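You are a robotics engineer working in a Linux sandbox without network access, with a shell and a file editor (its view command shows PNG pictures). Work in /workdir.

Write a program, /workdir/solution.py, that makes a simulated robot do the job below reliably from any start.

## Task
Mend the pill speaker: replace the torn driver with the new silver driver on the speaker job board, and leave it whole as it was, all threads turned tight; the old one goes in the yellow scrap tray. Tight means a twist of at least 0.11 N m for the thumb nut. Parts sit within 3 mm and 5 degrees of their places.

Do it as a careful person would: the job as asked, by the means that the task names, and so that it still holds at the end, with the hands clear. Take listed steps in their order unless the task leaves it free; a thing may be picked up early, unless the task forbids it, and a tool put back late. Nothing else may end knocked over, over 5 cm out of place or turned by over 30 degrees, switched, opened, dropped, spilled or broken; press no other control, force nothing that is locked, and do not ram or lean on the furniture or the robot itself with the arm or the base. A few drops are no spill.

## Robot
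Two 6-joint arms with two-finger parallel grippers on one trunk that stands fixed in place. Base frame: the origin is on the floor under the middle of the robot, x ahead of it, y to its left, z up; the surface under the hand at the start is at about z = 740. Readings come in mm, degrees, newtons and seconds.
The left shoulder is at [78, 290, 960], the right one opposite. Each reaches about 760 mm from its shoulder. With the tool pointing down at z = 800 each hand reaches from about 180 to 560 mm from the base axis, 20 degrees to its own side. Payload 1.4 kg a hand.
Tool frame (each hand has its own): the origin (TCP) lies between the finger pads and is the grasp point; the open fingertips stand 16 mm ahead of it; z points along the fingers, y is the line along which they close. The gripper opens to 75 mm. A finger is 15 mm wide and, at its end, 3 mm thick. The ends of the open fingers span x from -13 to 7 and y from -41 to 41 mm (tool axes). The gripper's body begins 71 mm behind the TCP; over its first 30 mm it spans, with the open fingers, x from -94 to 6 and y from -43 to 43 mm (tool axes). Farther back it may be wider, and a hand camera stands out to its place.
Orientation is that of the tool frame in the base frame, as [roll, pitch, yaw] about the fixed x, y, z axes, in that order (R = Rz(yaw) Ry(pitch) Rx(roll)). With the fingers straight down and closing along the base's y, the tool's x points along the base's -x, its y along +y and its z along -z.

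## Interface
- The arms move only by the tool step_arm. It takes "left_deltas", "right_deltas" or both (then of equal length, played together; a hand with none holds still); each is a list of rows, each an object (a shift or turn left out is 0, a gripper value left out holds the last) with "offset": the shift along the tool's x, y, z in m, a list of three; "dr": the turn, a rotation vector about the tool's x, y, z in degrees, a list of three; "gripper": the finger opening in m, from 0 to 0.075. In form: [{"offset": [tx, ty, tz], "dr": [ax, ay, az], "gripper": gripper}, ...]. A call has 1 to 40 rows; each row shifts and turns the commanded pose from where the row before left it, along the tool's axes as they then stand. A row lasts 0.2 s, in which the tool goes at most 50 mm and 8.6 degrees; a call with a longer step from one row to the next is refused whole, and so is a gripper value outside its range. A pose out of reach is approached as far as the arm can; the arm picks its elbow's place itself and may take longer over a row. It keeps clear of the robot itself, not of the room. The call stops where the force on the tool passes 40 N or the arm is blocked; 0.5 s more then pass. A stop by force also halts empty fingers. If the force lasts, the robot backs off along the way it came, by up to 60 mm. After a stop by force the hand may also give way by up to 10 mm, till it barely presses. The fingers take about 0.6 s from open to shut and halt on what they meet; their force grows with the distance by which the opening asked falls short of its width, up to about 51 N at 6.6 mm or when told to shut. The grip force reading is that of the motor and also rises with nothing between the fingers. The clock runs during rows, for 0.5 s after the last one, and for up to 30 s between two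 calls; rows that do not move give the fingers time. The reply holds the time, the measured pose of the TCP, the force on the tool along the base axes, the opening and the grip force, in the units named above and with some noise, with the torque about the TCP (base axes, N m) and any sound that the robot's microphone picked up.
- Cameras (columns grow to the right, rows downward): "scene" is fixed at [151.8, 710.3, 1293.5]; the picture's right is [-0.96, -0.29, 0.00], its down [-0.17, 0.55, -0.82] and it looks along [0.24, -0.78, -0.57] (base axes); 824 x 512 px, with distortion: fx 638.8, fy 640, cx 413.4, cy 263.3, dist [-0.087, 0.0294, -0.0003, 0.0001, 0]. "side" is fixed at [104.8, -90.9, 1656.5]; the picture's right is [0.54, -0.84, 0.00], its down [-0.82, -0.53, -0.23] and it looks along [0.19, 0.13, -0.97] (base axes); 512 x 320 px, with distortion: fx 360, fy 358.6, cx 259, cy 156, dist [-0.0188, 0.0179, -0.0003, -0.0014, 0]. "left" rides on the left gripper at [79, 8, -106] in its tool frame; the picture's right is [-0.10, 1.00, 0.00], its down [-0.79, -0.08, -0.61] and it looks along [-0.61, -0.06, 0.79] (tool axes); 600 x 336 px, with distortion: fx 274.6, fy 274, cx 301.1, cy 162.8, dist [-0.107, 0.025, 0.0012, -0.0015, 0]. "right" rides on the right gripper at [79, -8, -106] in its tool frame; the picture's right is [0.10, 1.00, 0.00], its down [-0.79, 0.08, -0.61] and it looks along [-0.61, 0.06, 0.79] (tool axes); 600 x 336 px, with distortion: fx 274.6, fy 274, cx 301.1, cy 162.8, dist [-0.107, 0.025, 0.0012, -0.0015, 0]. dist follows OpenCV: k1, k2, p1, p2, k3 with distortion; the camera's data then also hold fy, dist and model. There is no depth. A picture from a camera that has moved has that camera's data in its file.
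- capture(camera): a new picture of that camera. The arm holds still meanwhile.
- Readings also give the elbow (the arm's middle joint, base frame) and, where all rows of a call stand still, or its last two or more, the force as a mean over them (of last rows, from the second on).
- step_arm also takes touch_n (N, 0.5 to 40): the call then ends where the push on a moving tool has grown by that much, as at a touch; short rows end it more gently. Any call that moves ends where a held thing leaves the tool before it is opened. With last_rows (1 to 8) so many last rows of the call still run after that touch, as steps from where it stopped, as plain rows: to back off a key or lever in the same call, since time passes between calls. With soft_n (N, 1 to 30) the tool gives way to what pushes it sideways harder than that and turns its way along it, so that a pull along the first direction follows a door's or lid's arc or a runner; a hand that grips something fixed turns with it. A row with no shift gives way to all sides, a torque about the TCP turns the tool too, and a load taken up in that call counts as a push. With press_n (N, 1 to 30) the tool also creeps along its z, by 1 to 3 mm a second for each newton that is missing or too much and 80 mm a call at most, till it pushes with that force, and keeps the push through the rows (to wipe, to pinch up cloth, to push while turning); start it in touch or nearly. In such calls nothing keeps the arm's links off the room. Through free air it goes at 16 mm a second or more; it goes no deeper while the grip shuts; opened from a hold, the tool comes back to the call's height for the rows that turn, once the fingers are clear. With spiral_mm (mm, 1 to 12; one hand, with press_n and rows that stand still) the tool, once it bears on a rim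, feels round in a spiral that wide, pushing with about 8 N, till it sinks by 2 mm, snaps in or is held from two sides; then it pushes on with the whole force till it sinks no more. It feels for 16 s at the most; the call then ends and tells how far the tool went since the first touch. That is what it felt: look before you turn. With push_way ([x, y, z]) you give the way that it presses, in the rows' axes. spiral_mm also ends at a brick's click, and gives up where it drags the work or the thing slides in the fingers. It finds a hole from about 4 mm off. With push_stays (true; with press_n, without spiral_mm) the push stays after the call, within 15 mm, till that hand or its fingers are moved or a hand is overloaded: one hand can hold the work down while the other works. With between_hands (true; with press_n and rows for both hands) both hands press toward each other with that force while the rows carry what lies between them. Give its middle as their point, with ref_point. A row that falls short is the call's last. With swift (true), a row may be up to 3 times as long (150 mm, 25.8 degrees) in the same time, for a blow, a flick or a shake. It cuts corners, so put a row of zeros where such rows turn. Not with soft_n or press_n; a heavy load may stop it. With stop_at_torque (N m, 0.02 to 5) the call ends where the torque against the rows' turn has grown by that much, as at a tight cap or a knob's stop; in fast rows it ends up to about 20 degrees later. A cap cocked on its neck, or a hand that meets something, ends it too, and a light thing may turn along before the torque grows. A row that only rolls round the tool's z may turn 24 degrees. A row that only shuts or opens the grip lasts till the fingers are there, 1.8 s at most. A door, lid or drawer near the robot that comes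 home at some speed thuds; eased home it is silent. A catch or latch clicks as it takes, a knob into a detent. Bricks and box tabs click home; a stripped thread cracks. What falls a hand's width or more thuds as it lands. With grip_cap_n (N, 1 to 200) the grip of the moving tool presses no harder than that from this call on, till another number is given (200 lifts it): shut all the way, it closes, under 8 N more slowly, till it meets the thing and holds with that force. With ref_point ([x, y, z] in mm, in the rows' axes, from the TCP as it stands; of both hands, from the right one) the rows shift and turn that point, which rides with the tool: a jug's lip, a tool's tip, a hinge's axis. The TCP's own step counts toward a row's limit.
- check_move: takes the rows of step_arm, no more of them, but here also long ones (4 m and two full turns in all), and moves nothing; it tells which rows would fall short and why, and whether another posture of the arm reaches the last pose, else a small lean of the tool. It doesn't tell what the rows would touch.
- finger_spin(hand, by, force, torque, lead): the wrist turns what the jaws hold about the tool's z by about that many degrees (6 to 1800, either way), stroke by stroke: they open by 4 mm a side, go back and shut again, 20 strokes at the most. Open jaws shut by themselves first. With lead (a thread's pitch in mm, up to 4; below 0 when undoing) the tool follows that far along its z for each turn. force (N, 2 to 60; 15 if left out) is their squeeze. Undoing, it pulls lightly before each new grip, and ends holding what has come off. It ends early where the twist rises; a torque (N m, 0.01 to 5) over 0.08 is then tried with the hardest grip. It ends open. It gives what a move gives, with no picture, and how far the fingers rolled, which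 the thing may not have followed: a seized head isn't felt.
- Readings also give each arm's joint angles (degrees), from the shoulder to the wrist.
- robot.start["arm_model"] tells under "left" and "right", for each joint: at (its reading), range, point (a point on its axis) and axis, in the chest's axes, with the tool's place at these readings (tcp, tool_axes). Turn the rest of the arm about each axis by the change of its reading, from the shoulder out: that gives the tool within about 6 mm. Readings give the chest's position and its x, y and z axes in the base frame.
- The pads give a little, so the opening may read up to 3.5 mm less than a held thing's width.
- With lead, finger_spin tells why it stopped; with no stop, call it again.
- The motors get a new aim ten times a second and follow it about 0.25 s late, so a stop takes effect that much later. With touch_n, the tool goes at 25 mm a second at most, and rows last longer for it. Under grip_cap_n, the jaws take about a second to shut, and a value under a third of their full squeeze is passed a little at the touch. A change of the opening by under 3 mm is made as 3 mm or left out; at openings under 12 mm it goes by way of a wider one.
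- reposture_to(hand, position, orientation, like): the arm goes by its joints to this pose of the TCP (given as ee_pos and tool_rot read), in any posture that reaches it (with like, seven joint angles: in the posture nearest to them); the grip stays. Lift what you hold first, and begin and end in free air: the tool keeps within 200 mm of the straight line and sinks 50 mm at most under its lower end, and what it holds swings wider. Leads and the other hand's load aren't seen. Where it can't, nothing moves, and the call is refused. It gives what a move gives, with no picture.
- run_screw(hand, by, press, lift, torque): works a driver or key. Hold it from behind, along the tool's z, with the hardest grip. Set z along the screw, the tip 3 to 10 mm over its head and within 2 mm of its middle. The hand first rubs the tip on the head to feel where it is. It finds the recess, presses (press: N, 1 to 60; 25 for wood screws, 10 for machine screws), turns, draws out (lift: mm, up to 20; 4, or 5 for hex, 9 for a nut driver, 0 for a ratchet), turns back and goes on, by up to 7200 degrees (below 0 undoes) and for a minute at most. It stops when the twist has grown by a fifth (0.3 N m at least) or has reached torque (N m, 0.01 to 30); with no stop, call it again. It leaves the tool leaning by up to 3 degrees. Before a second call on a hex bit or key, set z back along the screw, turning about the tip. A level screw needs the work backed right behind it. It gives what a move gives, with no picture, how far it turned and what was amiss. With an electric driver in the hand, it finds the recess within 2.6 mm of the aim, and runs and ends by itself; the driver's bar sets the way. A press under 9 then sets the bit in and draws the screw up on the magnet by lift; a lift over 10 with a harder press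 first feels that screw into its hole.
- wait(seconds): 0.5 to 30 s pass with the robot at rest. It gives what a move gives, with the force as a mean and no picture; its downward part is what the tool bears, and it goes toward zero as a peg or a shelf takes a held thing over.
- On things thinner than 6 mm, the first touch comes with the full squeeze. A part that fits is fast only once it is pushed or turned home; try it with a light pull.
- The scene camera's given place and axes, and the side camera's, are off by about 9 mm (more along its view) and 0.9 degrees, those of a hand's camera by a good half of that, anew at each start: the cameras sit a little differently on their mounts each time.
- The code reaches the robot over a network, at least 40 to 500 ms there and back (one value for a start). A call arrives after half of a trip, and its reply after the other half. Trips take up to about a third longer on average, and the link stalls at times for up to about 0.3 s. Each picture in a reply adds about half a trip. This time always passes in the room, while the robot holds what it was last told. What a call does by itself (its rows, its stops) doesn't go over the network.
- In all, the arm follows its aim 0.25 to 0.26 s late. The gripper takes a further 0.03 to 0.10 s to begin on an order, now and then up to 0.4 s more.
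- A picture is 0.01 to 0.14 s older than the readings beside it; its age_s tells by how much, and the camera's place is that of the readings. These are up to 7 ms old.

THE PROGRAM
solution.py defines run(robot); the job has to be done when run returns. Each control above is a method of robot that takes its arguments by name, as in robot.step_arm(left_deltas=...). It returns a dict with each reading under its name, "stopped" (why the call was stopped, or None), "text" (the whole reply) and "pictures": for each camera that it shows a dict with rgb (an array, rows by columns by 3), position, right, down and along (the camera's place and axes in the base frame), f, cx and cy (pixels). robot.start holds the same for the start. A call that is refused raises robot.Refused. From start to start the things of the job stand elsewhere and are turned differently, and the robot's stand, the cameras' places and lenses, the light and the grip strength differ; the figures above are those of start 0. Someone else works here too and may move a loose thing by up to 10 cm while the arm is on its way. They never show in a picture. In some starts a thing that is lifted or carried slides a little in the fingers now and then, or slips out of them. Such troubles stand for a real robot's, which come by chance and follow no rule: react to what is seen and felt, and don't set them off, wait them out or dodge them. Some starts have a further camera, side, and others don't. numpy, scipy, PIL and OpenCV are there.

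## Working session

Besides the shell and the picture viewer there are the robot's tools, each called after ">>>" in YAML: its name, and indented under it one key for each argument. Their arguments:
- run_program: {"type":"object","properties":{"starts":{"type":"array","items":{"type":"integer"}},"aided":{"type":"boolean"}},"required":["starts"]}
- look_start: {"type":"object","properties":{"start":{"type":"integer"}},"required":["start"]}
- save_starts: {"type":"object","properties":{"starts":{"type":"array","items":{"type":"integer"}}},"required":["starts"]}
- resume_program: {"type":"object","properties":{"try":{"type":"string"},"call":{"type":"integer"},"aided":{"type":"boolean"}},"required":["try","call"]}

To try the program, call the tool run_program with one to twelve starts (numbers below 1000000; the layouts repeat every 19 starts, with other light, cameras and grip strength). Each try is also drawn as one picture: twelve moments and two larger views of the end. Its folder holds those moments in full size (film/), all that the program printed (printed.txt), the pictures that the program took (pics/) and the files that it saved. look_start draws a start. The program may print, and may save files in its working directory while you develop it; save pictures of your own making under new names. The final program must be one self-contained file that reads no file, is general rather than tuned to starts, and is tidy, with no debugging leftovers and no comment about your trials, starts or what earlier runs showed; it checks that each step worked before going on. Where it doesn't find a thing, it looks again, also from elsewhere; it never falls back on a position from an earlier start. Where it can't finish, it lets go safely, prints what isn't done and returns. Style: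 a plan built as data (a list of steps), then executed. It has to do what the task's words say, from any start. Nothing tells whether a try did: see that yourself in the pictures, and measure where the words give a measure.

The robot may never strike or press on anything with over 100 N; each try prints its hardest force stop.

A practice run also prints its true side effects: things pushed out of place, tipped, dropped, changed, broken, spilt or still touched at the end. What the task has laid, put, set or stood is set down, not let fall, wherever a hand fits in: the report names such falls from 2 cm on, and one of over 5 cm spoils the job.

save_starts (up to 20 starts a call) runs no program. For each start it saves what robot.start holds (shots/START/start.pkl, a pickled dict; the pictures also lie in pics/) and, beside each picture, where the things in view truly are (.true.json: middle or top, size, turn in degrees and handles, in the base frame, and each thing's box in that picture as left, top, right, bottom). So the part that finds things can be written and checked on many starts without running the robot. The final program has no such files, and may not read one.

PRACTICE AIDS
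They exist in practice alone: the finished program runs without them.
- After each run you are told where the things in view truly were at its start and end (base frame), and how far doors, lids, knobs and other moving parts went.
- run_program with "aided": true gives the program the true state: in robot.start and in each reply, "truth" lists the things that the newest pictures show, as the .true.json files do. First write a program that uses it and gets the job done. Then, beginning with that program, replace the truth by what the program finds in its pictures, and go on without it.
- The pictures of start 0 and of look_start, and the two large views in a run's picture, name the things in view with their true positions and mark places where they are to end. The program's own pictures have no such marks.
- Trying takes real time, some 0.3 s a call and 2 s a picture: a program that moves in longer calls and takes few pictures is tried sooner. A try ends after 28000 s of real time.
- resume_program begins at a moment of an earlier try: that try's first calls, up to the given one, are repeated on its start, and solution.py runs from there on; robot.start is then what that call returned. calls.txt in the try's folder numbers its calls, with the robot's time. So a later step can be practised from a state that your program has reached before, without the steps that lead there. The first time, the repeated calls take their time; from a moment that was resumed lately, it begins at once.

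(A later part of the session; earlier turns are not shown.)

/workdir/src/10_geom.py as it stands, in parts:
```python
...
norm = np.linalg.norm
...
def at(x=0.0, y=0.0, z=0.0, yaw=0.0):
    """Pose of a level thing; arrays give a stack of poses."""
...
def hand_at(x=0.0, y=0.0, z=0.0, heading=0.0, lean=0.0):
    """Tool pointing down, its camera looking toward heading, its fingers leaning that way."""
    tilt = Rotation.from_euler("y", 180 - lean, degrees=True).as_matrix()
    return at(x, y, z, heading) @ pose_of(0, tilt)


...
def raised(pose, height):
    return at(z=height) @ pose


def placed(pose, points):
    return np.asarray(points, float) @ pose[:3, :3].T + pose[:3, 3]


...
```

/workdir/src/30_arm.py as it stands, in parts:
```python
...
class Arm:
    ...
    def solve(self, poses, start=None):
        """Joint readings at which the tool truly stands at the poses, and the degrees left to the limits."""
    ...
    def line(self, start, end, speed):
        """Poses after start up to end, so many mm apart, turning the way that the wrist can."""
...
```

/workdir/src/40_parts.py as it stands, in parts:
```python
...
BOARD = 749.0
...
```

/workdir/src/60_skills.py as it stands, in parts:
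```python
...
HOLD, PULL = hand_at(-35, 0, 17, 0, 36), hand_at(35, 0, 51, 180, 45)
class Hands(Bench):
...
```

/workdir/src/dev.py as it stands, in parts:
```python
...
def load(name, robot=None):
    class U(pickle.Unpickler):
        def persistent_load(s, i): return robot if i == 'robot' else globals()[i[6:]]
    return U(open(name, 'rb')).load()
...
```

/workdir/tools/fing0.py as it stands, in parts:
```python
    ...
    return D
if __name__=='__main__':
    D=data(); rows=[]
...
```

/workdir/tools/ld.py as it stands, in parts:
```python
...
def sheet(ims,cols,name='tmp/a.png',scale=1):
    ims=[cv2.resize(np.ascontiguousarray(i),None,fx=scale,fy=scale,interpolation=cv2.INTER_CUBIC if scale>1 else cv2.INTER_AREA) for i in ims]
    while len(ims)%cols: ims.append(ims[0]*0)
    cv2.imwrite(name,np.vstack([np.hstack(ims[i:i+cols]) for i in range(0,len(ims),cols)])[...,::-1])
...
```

```bash
cd /workdir && cat src/dev.py tools/build.py tools/ld.py tools/vs.py tools/fs.py; for f in e2 e3 e4 e10 e11 e12 e13 e14 e15; do echo "--- $f"; cat exp/$f.py; done
```

```text
# ---------------------------------------------------------------- development only
import pickle, io, zlib, traceback
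np.set_printoptions(precision=1, suppress=True, linewidth=200)
class Proxy:
    def __init__(s, robot, calls=0):
        s.r, s.start, s.Refused, s.calls, s.log, s.truth, s.time = robot, robot.start, robot.Refused, calls, [], {}, 0
        s.keep(robot.start)
    def keep(s, rep):
        s.time = rep.get('time', s.time)
        if rep.get('truth'): s.truth = rep['truth']
    def __getattr__(s, name):
        if name.startswith('__') or name == 'r': raise AttributeError(name)
        f = getattr(s.r, name)
        def call(**kw):
            s.calls += 1
            rep = f(**kw); s.keep(rep)
            if name == 'step_arm' and (rep.get('stopped') or extra(rep)): print('   !', s.calls, rep.get('stopped'), extra(rep))
            return rep
        return call
VIEWS = []
_look = Arm.look
def look(self):
    v = _look(self); v.call = self.robot.calls; v.truth = self.robot.truth; v.width = self.width
    VIEWS.append({k: x for k, x in v.__dict__.items() if k != 'log'}); return v
Arm.look = look
def tru(robot, name, near=None):
    c = [t for t in robot.truth if name in t['name']]
    if near is not None: c.sort(key=lambda t: norm(np.array(t['centre'][:2]) - near[:2]))
    return c[0] if c else None
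def tr(robot, *only):
    print('    T:', '; '.join('%s %s %s %s' % (t['name'].split()[-1] if 'driver' != t['name'].split()[-1] else t['name'][:4], [int(x) for x in t['centre']], int(t['yaw']), t['tilt']) for t in robot.truth if any(o in t['name'] for o in only)))
def show(arm, tag='', goal=None):
    print(tag, arm.side[0], 'c%d t%.0f' % (arm.robot.calls, arm.robot.time), arm.pose[:3, 3], *([] if goal is None else ['miss', gap(goal, arm.pose)]), 'F', arm.force, 'w', arm.width, arm.reply[arm.side + '_finger_force'])
def dump(o, name):
    class Q(pickle.Pickler):
        def persistent_id(s, x):
            if isinstance(x, Proxy): return 'robot'
            if isinstance(x, type) and globals().get(x.__name__) is x and x.__name__ not in ('Rotation', 'cKDTree'): return 'class ' + x.__name__
    with open(name, 'wb') as f: Q(f).dump(o)
def load(name, robot=None):
    class U(pickle.Unpickler):
        def persistent_load(s, i): return robot if i == 'robot' else globals()[i[6:]]
    return U(open(name, 'rb')).load()
def views(run):
    out = []
    for d in load('/workdir/runs/%s/views.pkl' % run):
        v = View.__new__(View); v.__dict__ = d; v.log = np.log(v.rgb.astype(np.float32) + 30); out.append(v)
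    return out
def drawn(v, pose, solids, im=None, k=3, colour=(255, 0, 255)):
    if im is None: im = cv2.resize(v.rgb, None, fx=k, fy=k, interpolation=cv2.INTER_CUBIC)
    for s in solids:
        px = outline(v, pose, s)[1]
        for p, ok in zip(px, v.shows(px)):
            if ok: cv2.circle(im, tuple(np.round((p + .5) * k - .5).astype(int).tolist()), 1, colour, -1)
    return im
def crop(im, v, point, half=60, k=3):
    c = (v.pixels(point) * k).astype(int); h = half * k
    return np.pad(im, ((2 * h, 2 * h), (2 * h, 2 * h), (0, 0)))[max(c[1] + h, 0):max(c[1] + h, 0) + 2 * h, max(c[0] + h, 0):max(c[0] + h, 0) + 2 * h]
MOVES = []
_send = Arm.send
def send(self, rows, rest=1, **o):
    q0 = self.joints
    try: return _send(self, rows, rest, **o)
    finally:
        r = self.reply
        MOVES.append(dict(arm=self.side, call=self.robot.calls, q0=q0, q=self.joints, aim=self.aim, way=getattr(self, 'way', None), n=len(rows), rest=rest, o=o, F=self.force, M=r[self.side + '_moment'], w=self.width, f=r[self.side + '_finger_force'], stop=r['stopped'], pose=self.pose, friction=self.friction, droop=self.droop))
Arm.send = send
def finish(): dump(VIEWS, 'views.pkl'); dump(MOVES, 'moves.pkl')
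FITS = []
def LOG(view, name, guess, pose, edges, score, agree): FITS.append(dict(call=view.call, name=name, guess=guess, pose=pose, edges=edges, score=score, agree=agree, free=np.packbits(view.free)))
def SHOW(arm, tag, goal): print(tag, arm.side[0], 'c%d' % arm.robot.calls, gap(goal, arm.pose), 'F', arm.force, 'w', arm.width)
def finish(): dump(VIEWS, 'views.pkl'); dump(MOVES, 'moves.pkl'); dump(FITS, 'fits.pkl')
def upgrade(b, robot):
    b.__class__ = Hands; b.parts = make_parts(); b.left.other, b.right.other = b.right, b.left
    for a in b.arms: a.droop, a.friction, a.part, a.unsure = np.zeros(6), FRICTION.copy(), None, False
def mark(b, name):
    dump(b, name + '.pkl'); print('==== %s call %d t %.0f' % (name, b.robot.calls, b.robot.time))
def wake(robot, run, pkl, call):
    robot = Proxy(robot, call); b = load('/workdir/runs/%s/%s.pkl' % (run, pkl), robot)
    for m in load('/workdir/runs/%s/moves.pkl' % run):
        if m['call'] <= call:
            a = getattr(b, m['arm']); a.aim, a.friction, a.droop = m['aim'], m['friction'], m['droop']
    for k, q in make_parts().items(): b.parts[k].edges = q.edges
    if 'left_ee_pos' in robot.start:
        for a in b.arms: a.note(robot.start)
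    return robot, b
def extra(rep): return [l for l in rep['text'].split('\n') if l and not l.startswith(('right_', 'chest', 'left', 'right', 'time'))]
import sys,glob
# build.py exp-file | dev | final
parts=sorted(glob.glob('/workdir/src/[0-9]*.py'))
if sys.argv[1]!='final': parts+=['/workdir/src/dev.py',sys.argv[1]]
open('/workdir/solution.py','w').write(''.join(open(p).read() for p in parts))
import py_compile; py_compile.compile('/workdir/solution.py',doraise=True)
import glob
for f in sorted(glob.glob('/workdir/src/[0-9]*.py'))+['/workdir/src/dev.py']: exec(compile(open(f).read(),f,'exec'))
np.set_printoptions(precision=2)
def sheet(ims,cols,name='tmp/a.png',scale=1):
    ims=[cv2.resize(np.ascontiguousarray(i),None,fx=scale,fy=scale,interpolation=cv2.INTER_CUBIC if scale>1 else cv2.INTER_AREA) for i in ims]
    while len(ims)%cols: ims.append(ims[0]*0)
    cv2.imwrite(name,np.vstack([np.hstack(ims[i:i+cols]) for i in range(0,len(ims),cols)])[...,::-1])
def lab(v,mask=False):
    im=v.rgb.copy()
    if mask: im[v.free==0]//=2; im[v.free==0,0]+=60
    cv2.putText(im,str(v.call),(3,16),0,.6,(255,255,0),2); return im
# vs.py run cols scale [calls...]  -> tmp/a.png
import sys
exec(open('tools/ld.py').read())
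vs=views(sys.argv[1]); want=[int(a) for a in sys.argv[4:]]
print([v.call for v in vs])
sheet([lab(v) for v in vs if not want or v.call in want],int(sys.argv[2]),scale=float(sys.argv[3]))
# fs.py run cols calls... : pictures with guess (yellow) and fit (magenta)
import sys
exec(open('tools/ld.py').read())
vs={v.call:v for v in views(sys.argv[1])}; F=load('runs/%s/fits.pkl'%sys.argv[1]); ims=[]
k=float(sys.argv[3])
for c in map(int,sys.argv[4:]):
    v=vs[c]; im=cv2.resize(lab(v),None,fx=k,fy=k,interpolation=cv2.INTER_CUBIC)
    for f in F:
        if f['call']==c:
            v.free=np.unpackbits(f['free'])[:336*600].reshape(336,600)
            drawn(v,f['pose'],f['edges'],im,k); print(c,f['name'],f['pose'][:3,3],gap(f['guess'],f['pose']),'%.2f %.2f'%(f['score'],f['agree']))
    ims.append(im)
sheet(ims,int(sys.argv[2]))
--- e2
def run(robot):
    robot = Proxy(robot); b = Bench(robot); L, R = b.arms
    try:
        t = tru(robot, 'grille'); b.speaker = at(*t['centre'][:2], BOARD, t['yaw'] + 180)
        for a in b.arms: b.learn_camera(a); b.park(a)
        for a in (R, L):
            b.learn_arm(a); print(a.side, b.speaker[:2, 3], yaw_of(b.speaker), len(b.sightings))
            b.park(a)
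        dump(b, 'cal.pkl'); print('checkpoint', robot.calls)
        pose = viewpoint(placed(b.speaker, [0, 0, 60]), -19, 0, 160)
        L.move(raised(pose, 30)); L.move(pose, speed=8); show(L, 'slow', pose); print(L.settle(pose))
        rec = []
        for k, d in enumerate([.15] * 22 + [-.15] * 30):
            L.send(L.rows(np.array([L.aim + d * np.array([.4, 1, 1, .7, .7, .7])])))
            s = None
            if k % 2: v = L.look(); s = sight_grille(v, raised(b.speaker, 60))
            rec.append((L.aim, L.joints, s, L.force))
        dump(rec, 'rec.pkl')
    finally:
        dump(VIEWS, 'views.pkl')
--- e3
def run(robot):
    robot = Proxy(robot, 48); b = load('/workdir/runs/010_start0/cal.pkl', robot); L, R = b.arms
    st = pickle.load(open('/workdir/shots/0/start.pkl', 'rb'))
    for a in b.arms: a.given_mount = inv(tool_reading(st, a.side)) @ camera_reading(st['pictures'][a.side])
    try:
        S = b.speaker
        hold = S @ hand_at(-35, 0, 17, 0, 36); pull = S @ hand_at(35, 0, 51, 180, 45)
        R.move(raised(hold, 90), speed=45); R.move(raised(hold, 62), speed=15); show(R, 'hover', raised(hold, 62))
        R.move(hold, speed=12); show(R, 'hold', hold); R.settle(hold, 1.2); show(R, 'hold', hold)
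        L.move(raised(pull, 70), speed=45); L.move(raised(pull, 35), speed=15); L.move(pull, speed=12); show(L, 'pull', pull); L.settle(pull, 1.2); show(L, 'pull', pull)
        dump(b, 'prepull.pkl'); print('checkpoint', robot.calls)
        R.grip(0); L.grip(0); show(R); show(L); robot.capture(camera='scene'); tr(robot, 'housing', 'grille')
        qr, ql, z0 = R.joints, L.joints, L.pose[2, 3]
        for F in range(4, 38, 3):
            b.together({R: R.pushing(qr, -min(F + 12, 38)), L: L.pushing(ql, F)})
            print(F, 'L', gap(pull, L.pose), L.force, L.width, 'R', gap(hold, R.pose), R.force, R.width)
            if L.pose[2, 3] > z0 + 22: break
        robot.capture(camera='scene'); tr(robot, 'housing', 'grille')
        dump(b, 'pulled.pkl'); print('checkpoint', robot.calls)
    finally:
        dump(VIEWS, 'views.pkl')
--- e4
def run(robot):
    robot = Proxy(robot, 48); b = load('/workdir/runs/010_start0/cal.pkl', robot); L, R = b.arms
    S = b.speaker; first = True
    def ok(pose):
        nonlocal first
        aim = L.aim; rows = L.rows(L.path([raised(pose, 90), pose], 45)); L.aim = aim
        rep = robot.check_move(left_deltas=rows)
        if first: print({k: v for k, v in rep.items() if k != 'pictures'}); first = False
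        return rep['text']
    for hl in (30, 40):
        hold = S @ hand_at(-40, 0, 19, 0, hl)
        R.move(raised(hold, 90), speed=45); R.move(hold, speed=12)
        for lean in (30, 42, 55):
            for d in (60, 75, 90, 105, 120, 135):
                t = ok(S @ hand_at(d - 40, 0, 51, 180, lean)); print(hl, lean, d, t[:150].replace('\n', ' | '))
--- e10
def run(robot):
    robot = Proxy(robot, 61); b = load('/workdir/runs/013_start0/prepull.pkl', robot); upgrade(b, robot); L, R = b.arms; P = b.parts
    try:
        b.pull_grille(R, L); b.put(L, at(420, 315, BOARD, 135)); tr(robot, 'grille', 'housing'); print(P['grille'].pose[:3, 3], yaw_of(P['grille'].pose)); mark(b, 'grille')
        for name, spot in (('left nut', (365, 200)), ('right nut', (340, 150))):
            b.unscrew(L, P[name]); tr(robot, 'nut', 'housing')
            b.put(L, at(*spot, BOARD, L.bearing(spot) - heading_of(inv(P[name].held)))); tr(robot, 'nut', 'housing'); print(P[name].pose[:3, 3]); mark(b, name[:-4])
        b.pick(L, P['plate'], P['plate'].grasp(270)); tr(robot, 'plate', 'gasket')
        b.put(L, at(203, 215, BOARD, 90)); tr(robot, 'plate', 'gasket'); print(P['plate'].pose[:3, 3], yaw_of(P['plate'].pose)); mark(b, 'plate')
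        b.pick(L, P['gasket'], P['gasket'].grasp(180)); tr(robot, 'plate', 'gasket')
        b.put(L, at(272, 190, BOARD, 93)); tr(robot, 'plate', 'gasket'); print(P['gasket'].pose[:3, 3], yaw_of(P['gasket'].pose)); mark(b, 'gasket')
    finally:
        finish()
--- e11
def run(robot):
    robot, b = wake(robot, '021_start0', 'grille', 107); L, R = b.arms; P = b.parts
    def info(tag):
        v = L.look(); t = tru(robot, 'nut', n.pose[:3, 3]); h = tru(robot, 'housing')
        print(tag, 'c%d' % robot.calls, L.pose[:3, 3], 'h%.0f' % heading_of(L.pose), L.force, L.reply['left_moment'][2], L.width, 'nut', t['centre'], t['yaw'], t['tilt'], h['centre'][:2], extra(L.reply))
    try:
        n = P['left nut']; f = [f for f in load('/workdir/runs/021_start0/fits.pkl') if f['call'] == 106][0]; n.pose = raised(f['pose'], 0.5)
        facing = heading_of(L.pose) - 114.3; first, last = facing - 115, facing + 115; bias = np.array([0, 0, 3.0])
        c = lambda: n.pose[:3, 3] + [0, 0, 18]
        info('8')
        bias = b.swing_back(L, n, last, first, bias); b.stroke(L, c(), first, last, 17); n.pose = raised(n.pose, .5); info('9')
        bias = b.swing_back(L, n, last, last - 90, bias); b.stroke(L, c(), last - 90, last, 17); n.pose = raised(n.pose, .2); info('10')
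        bias = b.swing_back(L, n, last, first, bias); mark(b, 'a')
        for k in range(5):
            b.stroke(L, c(), first + 46 * k, first + 46 * k + 46, 17, touch=None) if 0 else L.send([{'gripper': .017}] + L.rows(L.lead([hand_at(*c(), first + 46 * k + a) for a in np.linspace(0, 46, 8)])[1:])); info('part')
        here = L.pose
        for dz in (6, 9, 12):
            L.move(raised(here, dz), speed=4, free=False); info('lift')
        mark(b, 'b')
        L.load[2] = -2; L.move(here, speed=4, free=False); info('down')
        for k in range(5):
            L.send(L.rows(L.lead([hand_at(*c(), last - 46 * k - a) for a in np.linspace(0, 46, 8)])[1:])); info('cw')
        L.load[2] = 0
        for k in range(8):
            bias = b.swing_back(L, n, first, last, bias); b.stroke(L, c(), last, first, 17, np.array([0, 0, -.5])); n.pose = raised(n.pose, -.5); info('cw')
        bias = b.swing_back(L, n, first, last, bias); info('open'); mark(b, 'c')
    finally:
        finish()
--- e12
def run(robot):
    robot, b = wake(robot, '022_start0', 'c', 181); L, R = b.arms; P = b.parts
    def info(tag):
        v = L.look(); t = tru(robot, 'nut', n.pose[:3, 3]); h = tru(robot, 'housing')
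        print(tag, 'c%d' % robot.calls, L.pose[:3, 3], 'h%.1f' % heading_of(L.pose), L.force, L.reply['left_moment'][2], 'lag %.2f' % (L.aim - L.joints)[5], L.width, 'nut', t['centre'][2], t['yaw'], h['centre'][:2], h['yaw'], extra(L.reply))
    try:
        n = P['left nut']; c = n.pose[:3, 3] + [0, 0, 18]; h = heading_of(L.pose)
        L.grip(0, 40); info('grip')
        for step in [40, 40, 30, 20] + [10] * 10:
            L.send(L.rows(L.lead([hand_at(*c, h - a) for a in np.linspace(0, step, step // 5 + 1)])[1:])); h -= step; info('cw')
            if abs(tru(robot, 'housing')['yaw'] + 108) > 8: break
        mark(b, 'd')
    finally:
        finish()
--- e13
def run(robot):
    robot, b = wake(robot, '021_start0', 'left', 128); L, R = b.arms; P = b.parts
    try:
        for name, spot in (('right nut', (340, 150)),):
            b.unscrew(L, P[name]); tr(robot, 'nut', 'housing')
            b.put(L, at(*spot, BOARD, L.bearing(spot) - heading_of(inv(P[name].held)))); tr(robot, 'nut', 'housing'); print(P[name].pose[:3, 3]); mark(b, name[:-4])
        b.pick(L, P['plate'], P['plate'].grasp(270)); tr(robot, 'plate', 'gasket')
        b.put(L, at(203, 215, BOARD, 90)); tr(robot, 'plate', 'gasket'); print(P['plate'].pose[:3, 3], yaw_of(P['plate'].pose)); mark(b, 'plate')
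        b.pick(L, P['gasket'], P['gasket'].grasp(180)); tr(robot, 'plate', 'gasket')
        b.put(L, at(272, 190, BOARD, 93)); tr(robot, 'plate', 'gasket'); print(P['gasket'].pose[:3, 3], yaw_of(P['gasket'].pose)); mark(b, 'gasket')
        b.pick(L, P['torn driver'], P['torn driver'].grasp(180)); tr(robot, 'torn')
        b.put(L, at(310, -10, BOARD, 70)); tr(robot, 'torn'); mark(b, 'torn')
        N = P['new driver']; N.pose = at(328, 262, BOARD, 97); N.seat = P['torn driver'].seat
        b.pick(L, N, N.grasp(180)); tr(robot, 'silver'); mark(b, 'newheld')
        b.insert(L, N.seat, N.entry); tr(robot, 'silver', 'housing'); mark(b, 'newin')
    finally:
        finish()
--- e14
def run(robot):
    robot, b = wake(robot, '025_start0', 'right', 175); L, R = b.arms; P = b.parts
    try:
        n = P['right nut']; g = n.grasp(L.bearing(n.pose[:3, 3]) - yaw_of(n.pose)); b.pick(L, n, g); b.put(L, at(360, 195, BOARD, yaw_of(n.pose))); tr(robot, 'nut')
        b.pick(L, P['plate'], P['plate'].grasp(270)); tr(robot, 'plate', 'gasket')
        b.put(L, at(266, 250, BOARD, 90)); tr(robot, 'plate', 'gasket'); print(P['plate'].pose[:3, 3], yaw_of(P['plate'].pose)); mark(b, 'plate')
        b.pick(L, P['gasket'], P['gasket'].grasp(180)); tr(robot, 'plate', 'gasket')
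        b.put(L, at(325, 70, BOARD, 79)); tr(robot, 'plate', 'gasket'); print(P['gasket'].pose[:3, 3], yaw_of(P['gasket'].pose)); mark(b, 'gasket')
        b.pick(L, P['torn driver'], P['torn driver'].grasp(180)); tr(robot, 'torn')
        b.put(L, at(325, 325, BOARD, 135)); tr(robot, 'torn'); mark(b, 'torn')
        N = P['new driver']; N.pose = at(328, 262, BOARD, 7); N.seat = P['torn driver'].seat
        b.pick(L, N, N.grasp(0)); tr(robot, 'silver'); mark(b, 'newheld')
        N.seat = N.seat @ at(yaw=180)
        b.fit(L); tr(robot, 'silver', 'housing'); mark(b, 'newin')
    finally:
        finish()
--- e15
def run(robot):
    robot, b = wake(robot, '026_start0', 'newin', 263); L, R = b.arms; P = b.parts
    try:
        b.pick(L, P['gasket'], P['gasket'].grasp(180)); b.fit(L); tr(robot, 'gasket', 'housing'); mark(b, 'gasketin')
        b.pick(L, P['plate'], P['plate'].grasp(270)); b.fit(L); tr(robot, 'plate', 'housing'); mark(b, 'platein')
        for name in ('right nut', 'left nut'):
            n = P[name]; g = n.grasp(L.bearing(n.pose[:3, 3]) + 90 - yaw_of(n.pose)); b.pick(L, n, g)
            seat = n.seat @ at(z=5, yaw=L.bearing((b.speaker @ n.seat)[:3, 3]) + 100 - heading_of(b.speaker @ inv(n.held)))
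            b.insert(L, seat, 5); tr(robot, 'nut', 'housing'); mark(b, name[:-4] + 'on')
            b.screw(L, n); L.look(); tr(robot, 'nut', 'housing'); b.let_go(L, n); mark(b, name[:-4] + 'tight')
    finally:
        finish()
```

View /workdir/start0/pics/000_scene.png

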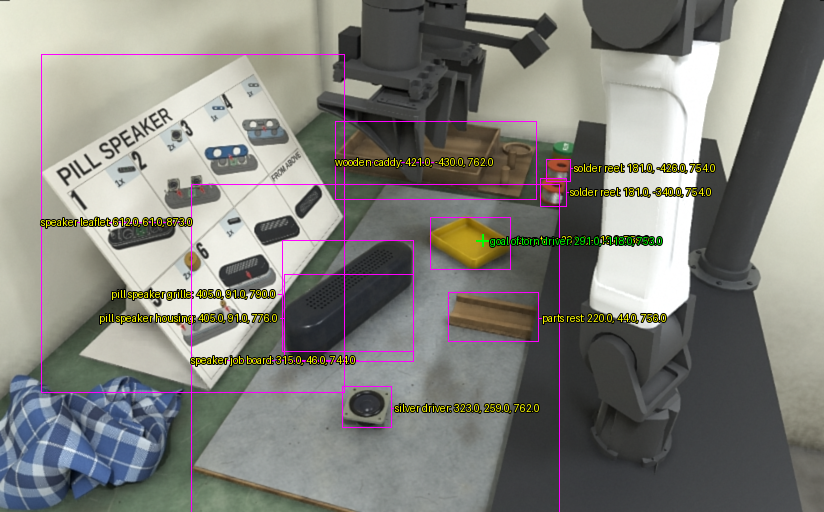

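```bash
cd /workdir && ls shots/0 shots/0/pics shots/3/pics; cat shots/0/pics/000_scene.true.json; ls runs/027_start0 runs/026_start0; tail -30 runs/026_start0/printed.txt | cut -c1-250
```

```text
shots/0:
pics
start.pkl

shots/0/pics:
000_left.json
000_left.png
000_left.true.json
000_right.json
000_right.png
000_right.true.json
000_scene.json
000_scene.png
000_scene.true.json
000_side.json
000_side.png
000_side.true.json

shots/3/pics:
000_left.json
000_left.png
000_left.true.json
000_right.json
000_right.png
000_right.true.json
000_scene.json
000_scene.png
000_scene.true.json
000_side.json
000_side.png
000_side.true.json
{"time_s": 0.0, "things": [{"name": "pill speaker housing", "centre": [405.0, 91.0, 776.0], "size": [230.0, 58.0, 55.0], "yaw": -109.0, "tilt": 0, "foot_top_z": [749.0, 804.0], "box": [284, 274, 413, 361]}, {"name": "silver driver", "centre": [323.0, 259.0, 762.0], "size": [46.0, 46.0, 25.0], "yaw": -83.0, "tilt": 0, "foot_top_z": [749.0, 774.0], "box": [342, 386, 391, 427]}, {"name": "pill speaker grille", "centre": [405.0, 91.0, 790.0], "size": [230.0, 58.0, 38.0], "yaw": -109.0, "tilt": 0, "foot_top_z": [771.0, 809.0], "box": [282, 240, 413, 351]}, {"name": "yellow scrap tray", "top": [291.0, -118.0, 753.0], "size": [90.0, 76.0], "yaw": 148.0}, {"name": "scrap tray", "centre": [291.0, -118.0, 759.0], "size": [100.0, 85.0, 20.0], "yaw": -32.0, "tilt": 0, "foot_top_z": [749.0, 769.0], "box": [430, 217, 510, 269]}, {"name": "speaker job board", "centre": [315.0, 46.0, 744.0], "size": [660.0, 330.0, 9.0], "yaw": -89.0, "tilt": 0, "foot_top_z": [740.0, 749.0], "box": [191, 184, 559, 533]}, {"name": "parts rest", "centre": [220.0, 44.0, 756.0], "size": [60.0, 116.0, 14.0], "yaw": -89.0, "tilt": 0, "foot_top_z": [749.0, 763.0], "box": [448, 292, 538, 341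]}, {"name": "solder reel", "centre": [181.0, -340.0, 754.0], "size": [54.0, 54.0, 28.0], "yaw": -85.0, "tilt": 0, "foot_top_z": [740.0, 768.0], "box": [540, 178, 566, 206]}, {"name": "speaker leaflet", "centre": [612.0, 61.0, 873.0], "size": [420.0, 193.0, 265.0], "yaw": -90.0, "tilt": 0, "foot_top_z": [740.0, 1005.0], "box": [41, 54, 344, 392]}, {"name": "solder reel", "centre": [181.0, -426.0, 754.0], "size": [54.0, 54.0, 28.0], "yaw": -94.0, "tilt": 0, "foot_top_z": [740.0, 768.0], "box": [546, 159, 570, 181]}, {"name": "wooden caddy", "centre": [421.0, -430.0, 762.0], "size": [228.0, 356.0, 44.0], "yaw": -90.0, "tilt": 0, "foot_top_z": [740.0, 784.0], "box": [335, 121, 536, 199]}]}runs/026_start0:
calls.txt
film
film.png
fits.pkl
gasket.pkl
moves.pkl
newheld.pkl
newin.pkl
pics
plate.pkl
printed.txt
solution.py
torn.pkl
views.pkl

runs/027_start0:
calls.txt
film
film.png
fits.pkl
moves.pkl
pics
printed.txt
solution.py
views.pkl
pick right nut l c179 [-1.1 -2.3 -0.3 -0.2  0.1  0. ] F [0.3 0.4 7.2] w 41.8
put right nut l c186 [ 0.1 -1.2 -0.7 -0.   0.1 -0.1] F [ 1.5 -1.8  6.9] w 18.7
    T: nut [383, 242, 754] -170 0; nut [354, 192, 754] -98 0
pick plate l c196 [ 0.3 -1.2  0.1  0.3 -0.1  0. ] F [1.3 1.7 2.2] w 51.7
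    T: gasket [403, 89, 787] -104 0; plate [401, 89, 814] -104 1
put plate l c203 [ 1.3 -1.   5.4 -0.3 -0.  -0.3] F [-1.5 -0.1 15.2] w 31.1
    T: gasket [403, 89, 787] -104 0; plate [265, 248, 755] -90 0
[271.2 249.8 749. ] 89.94120214692731
==== plate call 207 t 421
pick gasket l c212 [-1.  -0.1  0.5  0.1 -0.2 -0.2] F [-0.6  1.5  2. ] w 72.1
    T: gasket [401, 90, 811] -103 1; plate [265, 248, 755] -90 0
put gasket l c219 [-0.8 -0.5  0.3 -0.2  0.2 -0.1] F [-3.1 -1.   5.7] w 49.0
    T: gasket [319, 69, 751] -101 0; plate [265, 248, 755] -90 0
[323.5  69.  749.3] 78.99036226379722
==== gasket call 223 t 451
pick torn driver l c228 [-1.4  0.6 -0.5 -0.1  0.2 -0. ] F [0.4 0.9 2.2] w 69.0
    T: torn [411, 137, 797] -104 1
put torn driver l c235 [ 0.6 -1.5  3.1 -0.2 -0.3  0.3] F [-2.  -0.1  9.3] w 45.1
    T: torn [321, 319, 762] -46 0
==== torn call 239 t 479
pick new driver l c244 [-0.5 -4.   2.4 -0.2 -0.1 -0.2] F [0.  0.3 5. ] w 67.8
    T: silv [323, 257, 775] -83 1; silv [391, 43, 775] -104 0
==== newheld call 247 t 494
hover new driver l c256 [-1.1  1.2 19.2  0.2  0.2  0. ] F [-0.2  0.8  1.8] w 45.2
down new driver l c258 [ 0.1  0.3  1.2  0.5 -0.4 -0.1] F [-0.3  1.9  3.9] w 45.2
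seated l c259 [ 0.2  0.1  0.7  0.3 -0.1 -0.3] F [-3.4  2.   5.5] w 45.2
    T: housing [402, 90, 776] -104 0; silv [413, 137, 775] 167 0; silv [391, 43, 775] -104 0
==== newin call 263 t 525
```

```bash
cd /workdir && cat > tools/lay.py <<'EOF'
import json,glob
exec(open('tools/ld.py').read())
def things(s):
    T={}
    for f in glob.glob('shots/%d/pics/*.true.json'%s):
        for t in json.load(open(f))['things']:
            if 'centre' in t: T[(t['name'],tuple(t['centre']))]=t
    return list(T.values())
if __name__=='__main__':
    ims=[]
    for s in range(19):
        im=np.full((330,480,3),255,np.uint8); k=.42
        P=lambda p:(int(240-(p[1]-60)*k),int(330-(p[0]-60)*k))
        cv2.line(im,P((180,-600)),P((180,700)),(0,0,0),1)
        for y in (300,-300):
            cv2.circle(im,P((60,y)),int(440*k),(200,200,200),1)
        for t in things(s):
            c=placed(at(*t['centre'][:2],0,t['yaw']),[[a*t['size'][0]/2,b*t['size'][1]/2,0] for a,b in ((1,1),(1,-1),(-1,-1),(-1,1))])
            n=t['name']; col=(255,0,0) if 'grille' in n or 'housing' in n else (220,180,0) if 'tray' in n else (0,0,255) if 'driver' in n else (0,150,0) if 'board' in n else (140,90,30) if 'rest' in n else (120,120,120)
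            cv2.polylines(im,[np.array([P(p) for p in c])],True,col,1,cv2.LINE_AA)
            if col==(120,120,120): cv2.putText(im,n.split()[-1]+str(int(t['foot_top_z'][1]-740)),P(t['centre']),0,.35,col,1,cv2.LINE_AA)
        cv2.putText(im,str(s),(3,20),0,.7,(0,0,0),2); cv2.rectangle(im,(0,0),(479,329),(0,0,0),1); ims.append(im)
    sheet(ims,4)
    for s in range(19):
        T=things(s); b=[t for t in T if 'board' in t['name']][0]; l=[t for t in T if 'leaflet' in t['name']]
        print(s,b['centre'],b['yaw'],b['size'],l and (l[0]['centre'],l[0]['yaw']))
EOF
python tools/lay.py
```

```text
Traceback (most recent call last):
  File "/workdir/tools/lay.py", line 18, in <module>
    c=placed(at(*t['centre'][:2],0,t['yaw']),[[a*t['size'][0]/2,b*t['size'][1]/2,0] for a,b in ((1,1),(1,-1),(-1,-1),(-1,1))])
                                   ~^^^^^^^
KeyError: 'yaw'
```

View /workdir/tmp/a.png

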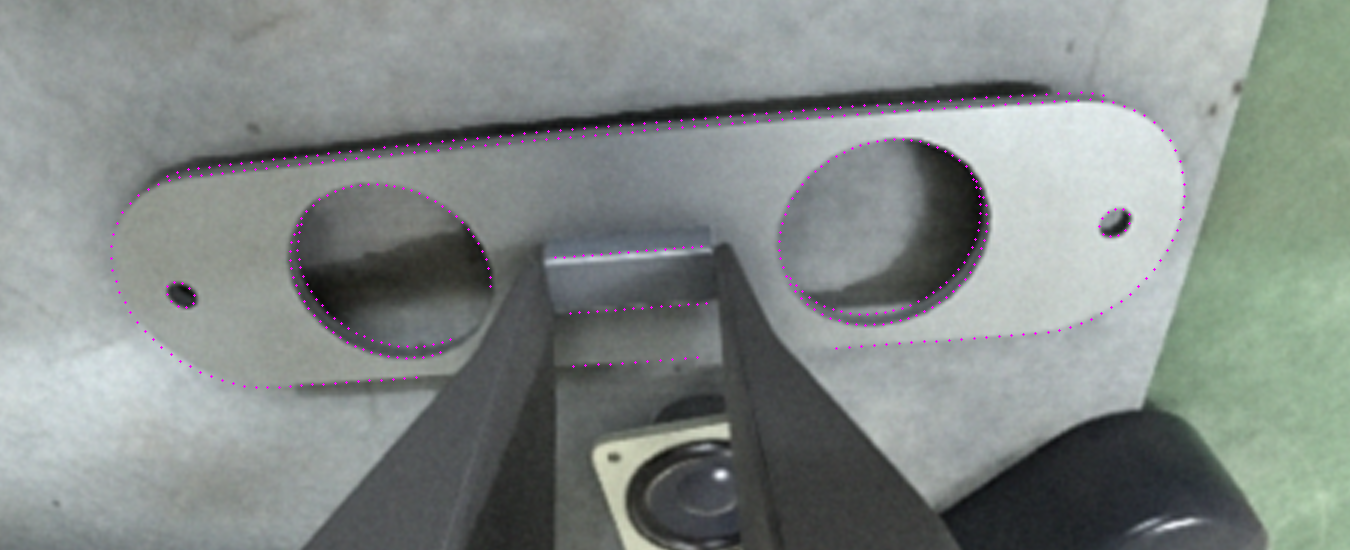

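```bash
cd /workdir && sed -i "s/t\['yaw'\]),\[\[a/t.get('yaw',0)),[[a/" tools/lay.py && python tools/lay.py
```

```text
Traceback (most recent call last):
  File "/workdir/tools/lay.py", line 18, in <module>
    c=placed(at(*t['centre'][:2],0,t.get('yaw',0)),[[a*t['size'][0]/2,b*t['size'][1]/2,0] for a,b in ((1,1),(1,-1),(-1,-1),(-1,1))])
                                                       ~^^^^^^^^
KeyError: 'size'
```

View /workdir/tmp/a.png

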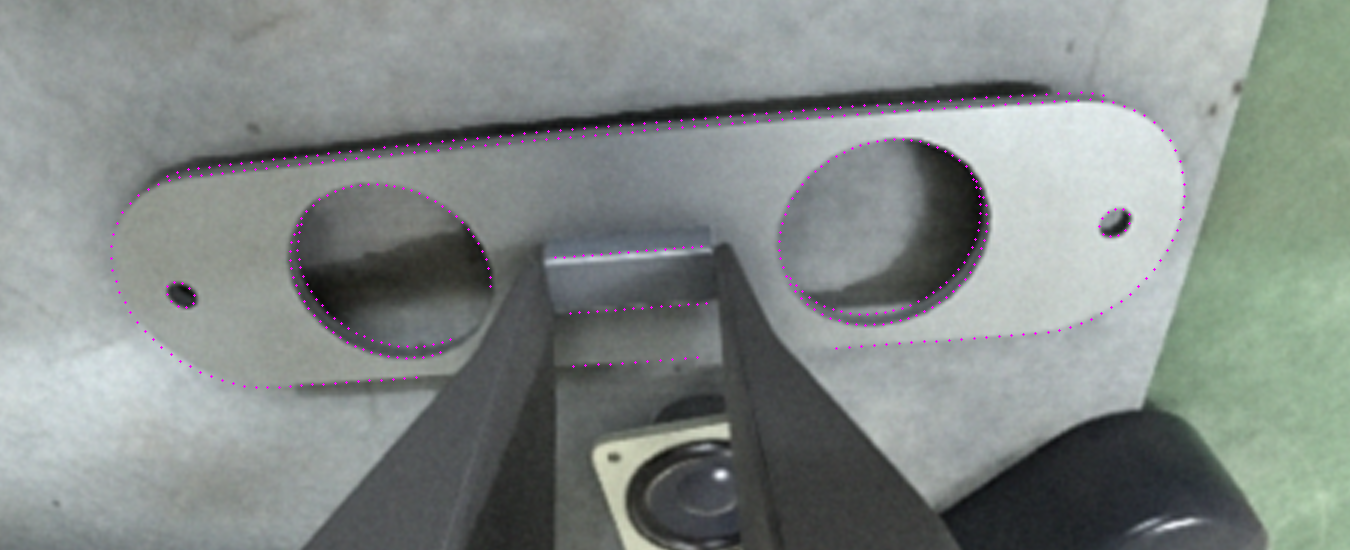

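```bash
cd /workdir && sed -i "s/if 'centre' in t:/if 'centre' in t and 'size' in t and 'foot_top_z' in t:/" tools/lay.py && python tools/lay.py
```

```text
0 [315.0, 46.0, 744.0] -89.0 [660.0, 330.0, 9.0] ([612.0, 61.0, 873.0], -90.0)
1 [463.0, 98.0, 744.0] -90.0 [660.0, 330.0, 9.0] []
2 [359.0, 43.0, 744.0] -92.0 [660.0, 330.0, 9.0] ([677.0, 7.0, 873.0], -92.0)
3 [453.0, 149.0, 744.0] -91.0 [660.0, 330.0, 9.0] []
4 [405.0, -7.0, 744.0] -91.0 [660.0, 330.0, 9.0] ([710.0, -66.0, 873.0], -96.0)
5 [356.0, 152.0, 744.0] -89.0 [660.0, 330.0, 9.0] ([684.0, 19.0, 873.0], -91.0)
6 [461.0, 140.0, 744.0] -90.0 [660.0, 330.0, 9.0] []
7 [312.0, 50.0, 744.0] -90.0 [660.0, 330.0, 9.0] ([611.0, 50.0, 873.0], -85.0)
8 [312.0, -7.0, 744.0] -89.0 [660.0, 330.0, 9.0] ([613.0, -61.0, 873.0], -95.0)
9 [308.0, 98.0, 744.0] -92.0 [660.0, 330.0, 9.0] ([629.0, 17.0, 873.0], -91.0)
10 [464.0, 160.0, 744.0] -89.0 [660.0, 330.0, 9.0] []
11 [362.0, 55.0, 744.0] -89.0 [660.0, 330.0, 9.0] ([657.0, 33.0, 873.0], -89.0)
12 [402.0, 151.0, 744.0] -87.0 [660.0, 330.0, 9.0] []
13 [309.0, 88.0, 744.0] -91.0 [660.0, 330.0, 9.0] ([628.0, 60.0, 873.0], -90.0)
14 [345.0, 57.0, 744.0] -90.0 [660.0, 330.0, 9.0] ([649.0, -20.0, 873.0], -85.0)
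15 [400.0, 106.0, 744.0] -92.0 [660.0, 330.0, 9.0] []
16 [341.0, 88.0, 744.0] -89.0 [660.0, 330.0, 9.0] ([653.0, 75.0, 873.0], -90.0)
17 [407.0, 4.0, 744.0] -89.0 [660.0, 330.0, 9.0] ([708.0, -43.0, 873.0], -86.0)
18 [318.0, 147.0, 744.0] -90.0 [660.0, 330.0, 9.0] ([623.0, 139.0, 873.0], -90.0)
```

View /workdir/tmp/a.png

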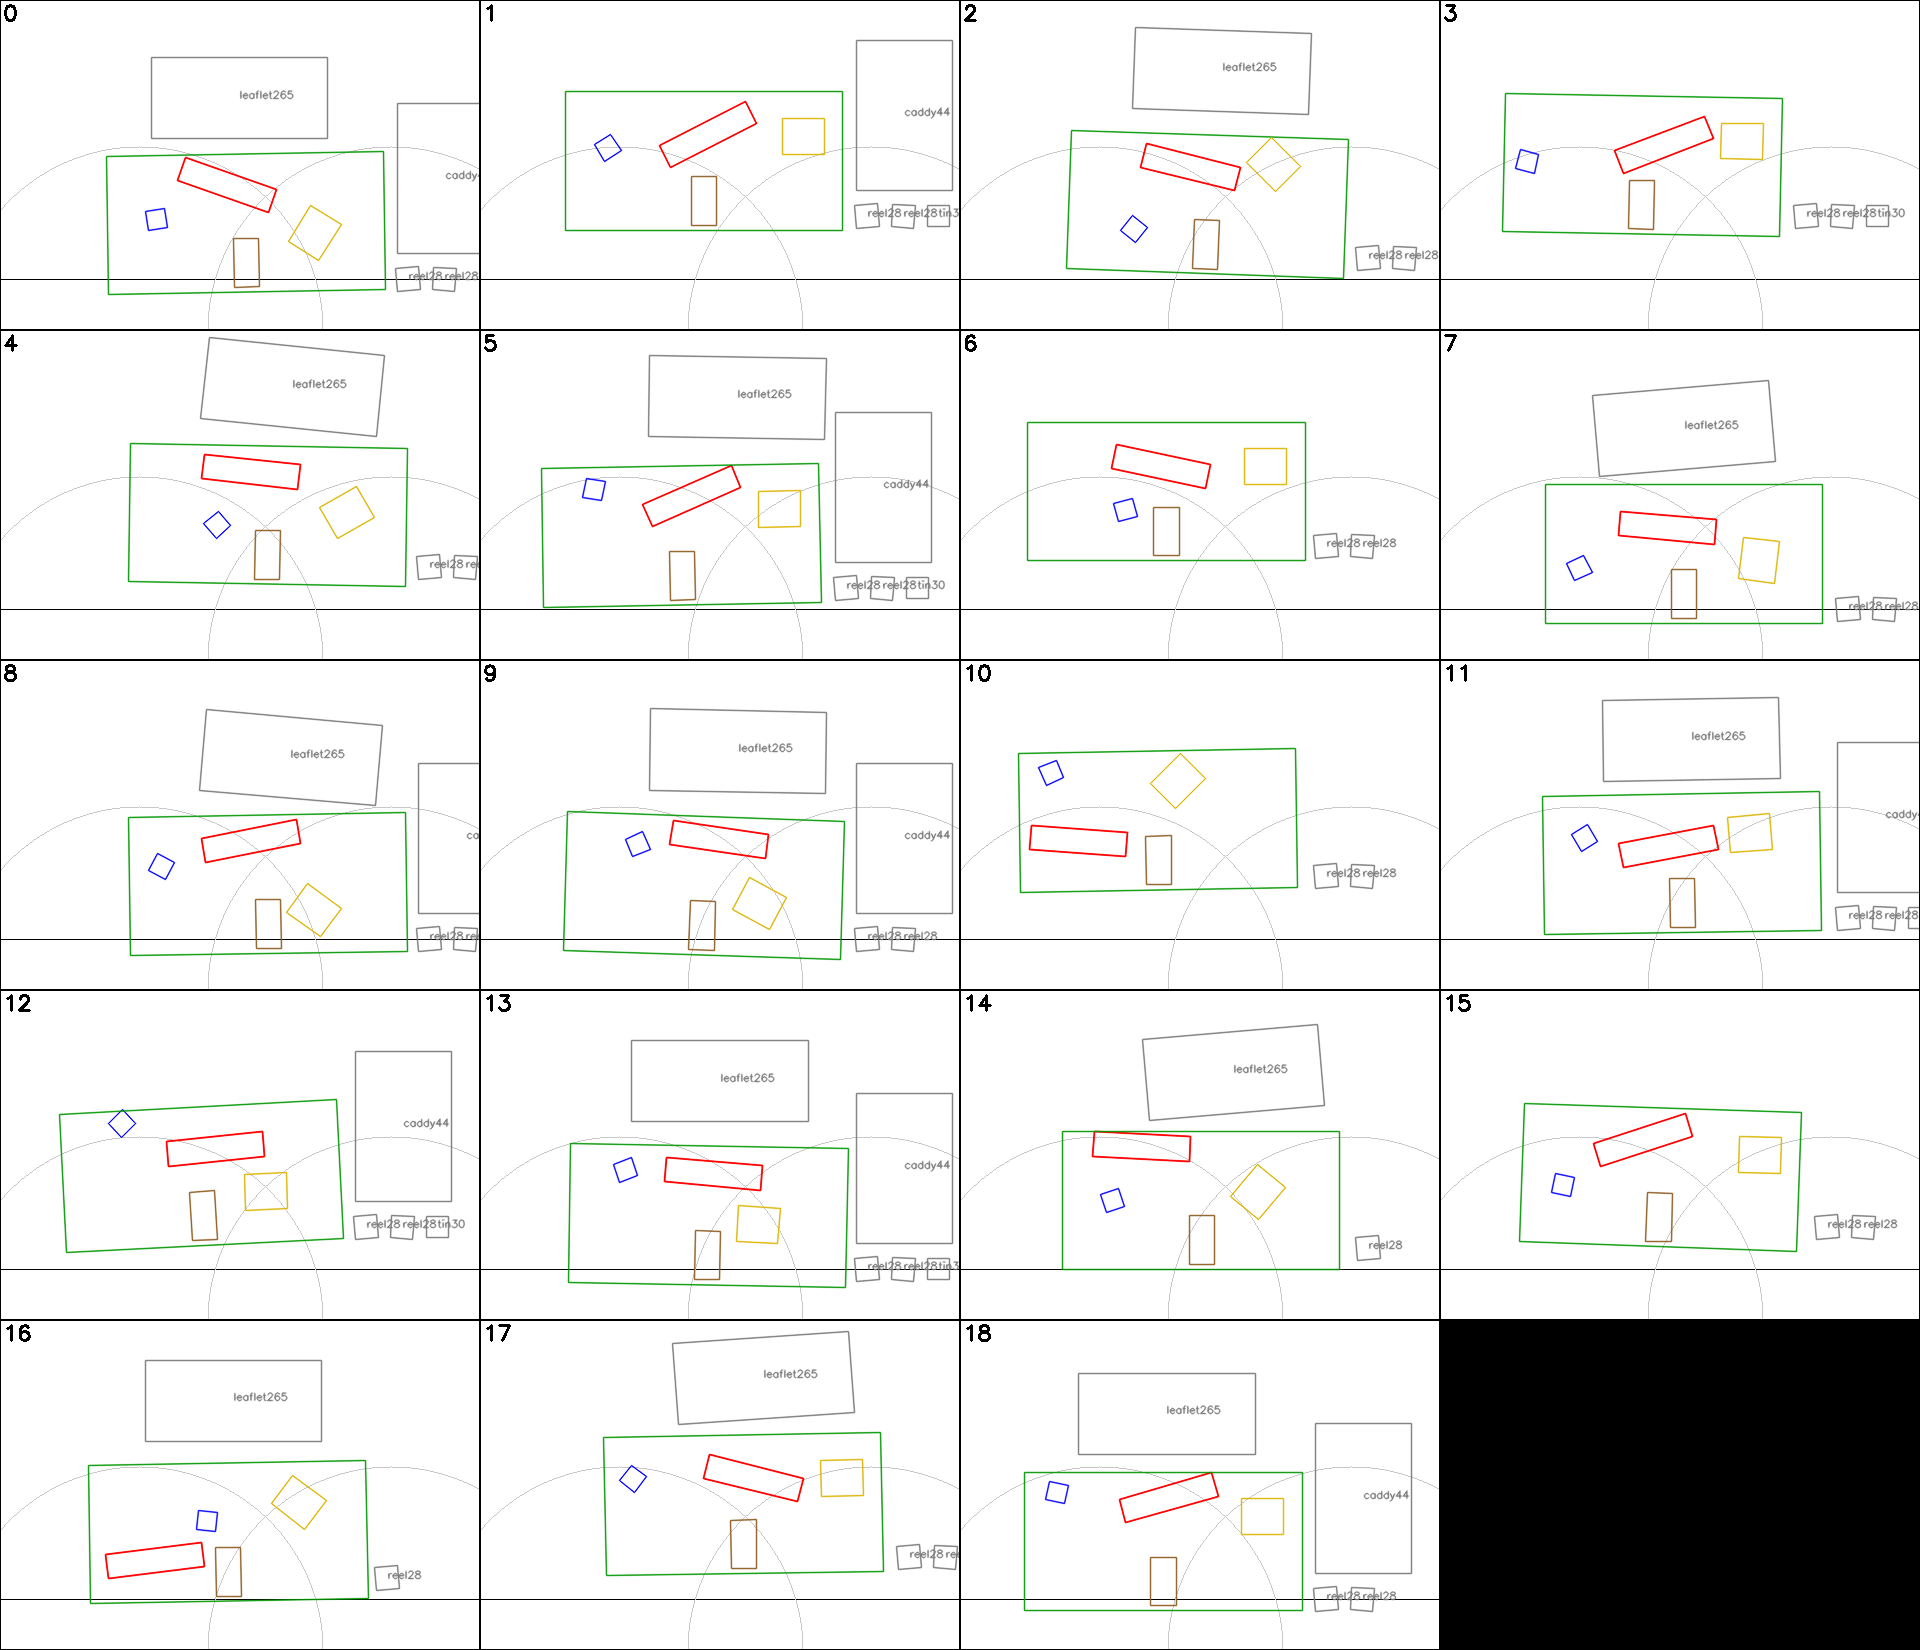

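```bash
cd /workdir && cat > tools/reach.py <<'EOF'
exec(open('tools/lay.py').read().split("if __name__")[0])
class R0: pass
def bench(s):
    r=R0(); r.start=pickle.load(open('shots/%d/start.pkl'%s,'rb')); r.Refused=Exception
    return Hands(r)
if __name__=='__main__':
    b=bench(0); L=b.left
    print(L.chain.low,L.chain.high, L.chain.points)
    rs=np.arange(150,700,5.)
    for lean in (0,10,20,30,45):
      for z in (770,800,815,840,860,900):
        row=[]
        for h in (0,45,90,108,135,180):
            p=hand_at(60+rs,300,z,h,lean); room=L.solve(p)[1]
            ok=rs[room>3]; row.append('%d-%d'%(ok.min(),ok.max()) if len(ok) else '-')
        print(lean,z,row)
EOF
python tools/reach.py
```

```text
[-148.  -88.    2.  -88.    2. -118.] [173. 118. 175.  88. 178. 118.] [[  59.9  300.   919. ]
 [  77.4  290.4  959.9]
 [ 127.   263.2 1217.8]
 [ 344.5  144.  1263.4]
 [ 378.6  125.3 1189.1]
 [ 343.8  144.7 1154.2]]
0 770 ['150-485', '150-500', '170-530', '185-540', '-', '-']
0 800 ['150-485', '150-495', '160-525', '170-540', '-', '-']
0 815 ['150-480', '150-490', '150-520', '160-535', '-', '-']
0 840 ['150-475', '150-485', '150-515', '150-530', '-', '-']
0 860 ['150-465', '150-480', '150-510', '150-520', '-', '-']
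0 900 ['150-445', '150-455', '150-485', '150-500', '-', '-']
10 770 ['175-530', '175-530', '175-530', '175-530', '-', '-']
10 800 ['160-525', '160-525', '160-525', '160-525', '-', '-']
10 815 ['150-520', '150-520', '150-525', '150-520', '-', '-']
10 840 ['150-515', '150-515', '150-515', '150-515', '-', '-']
10 860 ['150-510', '150-510', '150-510', '150-505', '-', '-']
10 900 ['150-495', '150-495', '150-485', '150-480', '-', '-']
20 770 ['220-570', '205-560', '175-530', '160-515', '-', '-']
20 800 ['205-565', '190-555', '160-525', '150-510', '-', '-']
20 815 ['195-565', '180-550', '150-520', '150-505', '-', '-']
20 840 ['175-560', '155-545', '150-515', '150-490', '-', '-']
20 860 ['150-555', '150-540', '150-505', '150-480', '-', '-']
20 900 ['150-540', '150-530', '150-485', '150-450', '-', '-']
30 770 ['265-615', '230-590', '160-525', '-', '-', '-']
30 800 ['250-610', '220-585', '150-520', '-', '-', '-']
30 815 ['245-610', '210-580', '150-515', '-', '-', '-']
30 840 ['225-605', '185-575', '150-510', '-', '-', '-']
30 860 ['205-600', '160-570', '150-500', '-', '-', '-']
30 900 ['150-585', '150-560', '150-475', '-', '-', '-']
45 770 ['325-670', '265-630', '265-510', '-', '-', '-']
45 800 ['320-670', '260-625', '265-505', '-', '-', '-']
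45 815 ['315-670', '250-625', '265-500', '-', '-', '-']
45 840 ['305-665', '235-620', '265-490', '-', '-', '-']
45 860 ['290-660', '210-620', '265-480', '-', '-', '-']
45 900 ['245-650', '150-605', '265-450', '-', '-', '-']
```

```bash
cd /workdir && cat > tools/reach2.py <<'EOF'
exec(open('tools/reach.py').read().split("if __name__")[0])
def lay(s):
    T=things(s); g=lambda n:[t for t in T if n in t['name']][0]
    P=lambda t,o=0:at(*t['centre'][:2],BOARD,t['yaw']+o)
    return dict(speaker=P(g('grille'),180),new=P(g('silver')),tray=P(g('scrap tray')),rest=P(g('rest')),board=P(g('board')))
if __name__=='__main__':
  for s in range(19):
    b=bench(s); D=lay(s); S=D['speaker']
    r=lambda p:'%3d/%3d'%tuple(norm(p[:2]-a.chain.points[0,:2]) for a in b.arms)
    rm=lambda a,p:int(min(a.solve(np.array(p))[1]))
    o='%2d nutL %s nutR %s mid %s new %s tray %s |'%(s,r(placed(S,[93,0,0])),r(placed(S,[-93,0,0])),r(S[:3,3]),r(D['new'][:3,3]),r(D['tray'][:3,3]))
    L,R=b.arms; F=S@at(yaw=180)
    o+=' pull L+R %d %d | R+L %d %d'%(rm(L,[S@PULL,raised(S@PULL,60)]),rm(R,[S@HOLD,raised(S@HOLD,62)]),rm(R,[F@PULL,raised(F@PULL,60)]),rm(L,[F@HOLD,raised(F@HOLD,62)]))
    o+=' | centre %s'%[[rm(a,[S@hand_at(0,0,z,h) for z in (25,105)]) for h in (0,180)] for a in b.arms]
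    print(o)
EOF
python tools/reach2.py
```

```text
Traceback (most recent call last):
  File "/workdir/tools/reach2.py", line 1, in <module>
    exec(open('tools/reach.py').read().split("if __name__")[0])
    ~~~~^^^^^^^^^^^^^^^^^^^^^^^^^^^^^^^^^^^^^^^^^^^^^^^^^^^^^^^
  File "<string>", line 1
    exec(open('tools/lay.py').read().split("
                                           ^
SyntaxError: unterminated string literal (detected at line 1)
```

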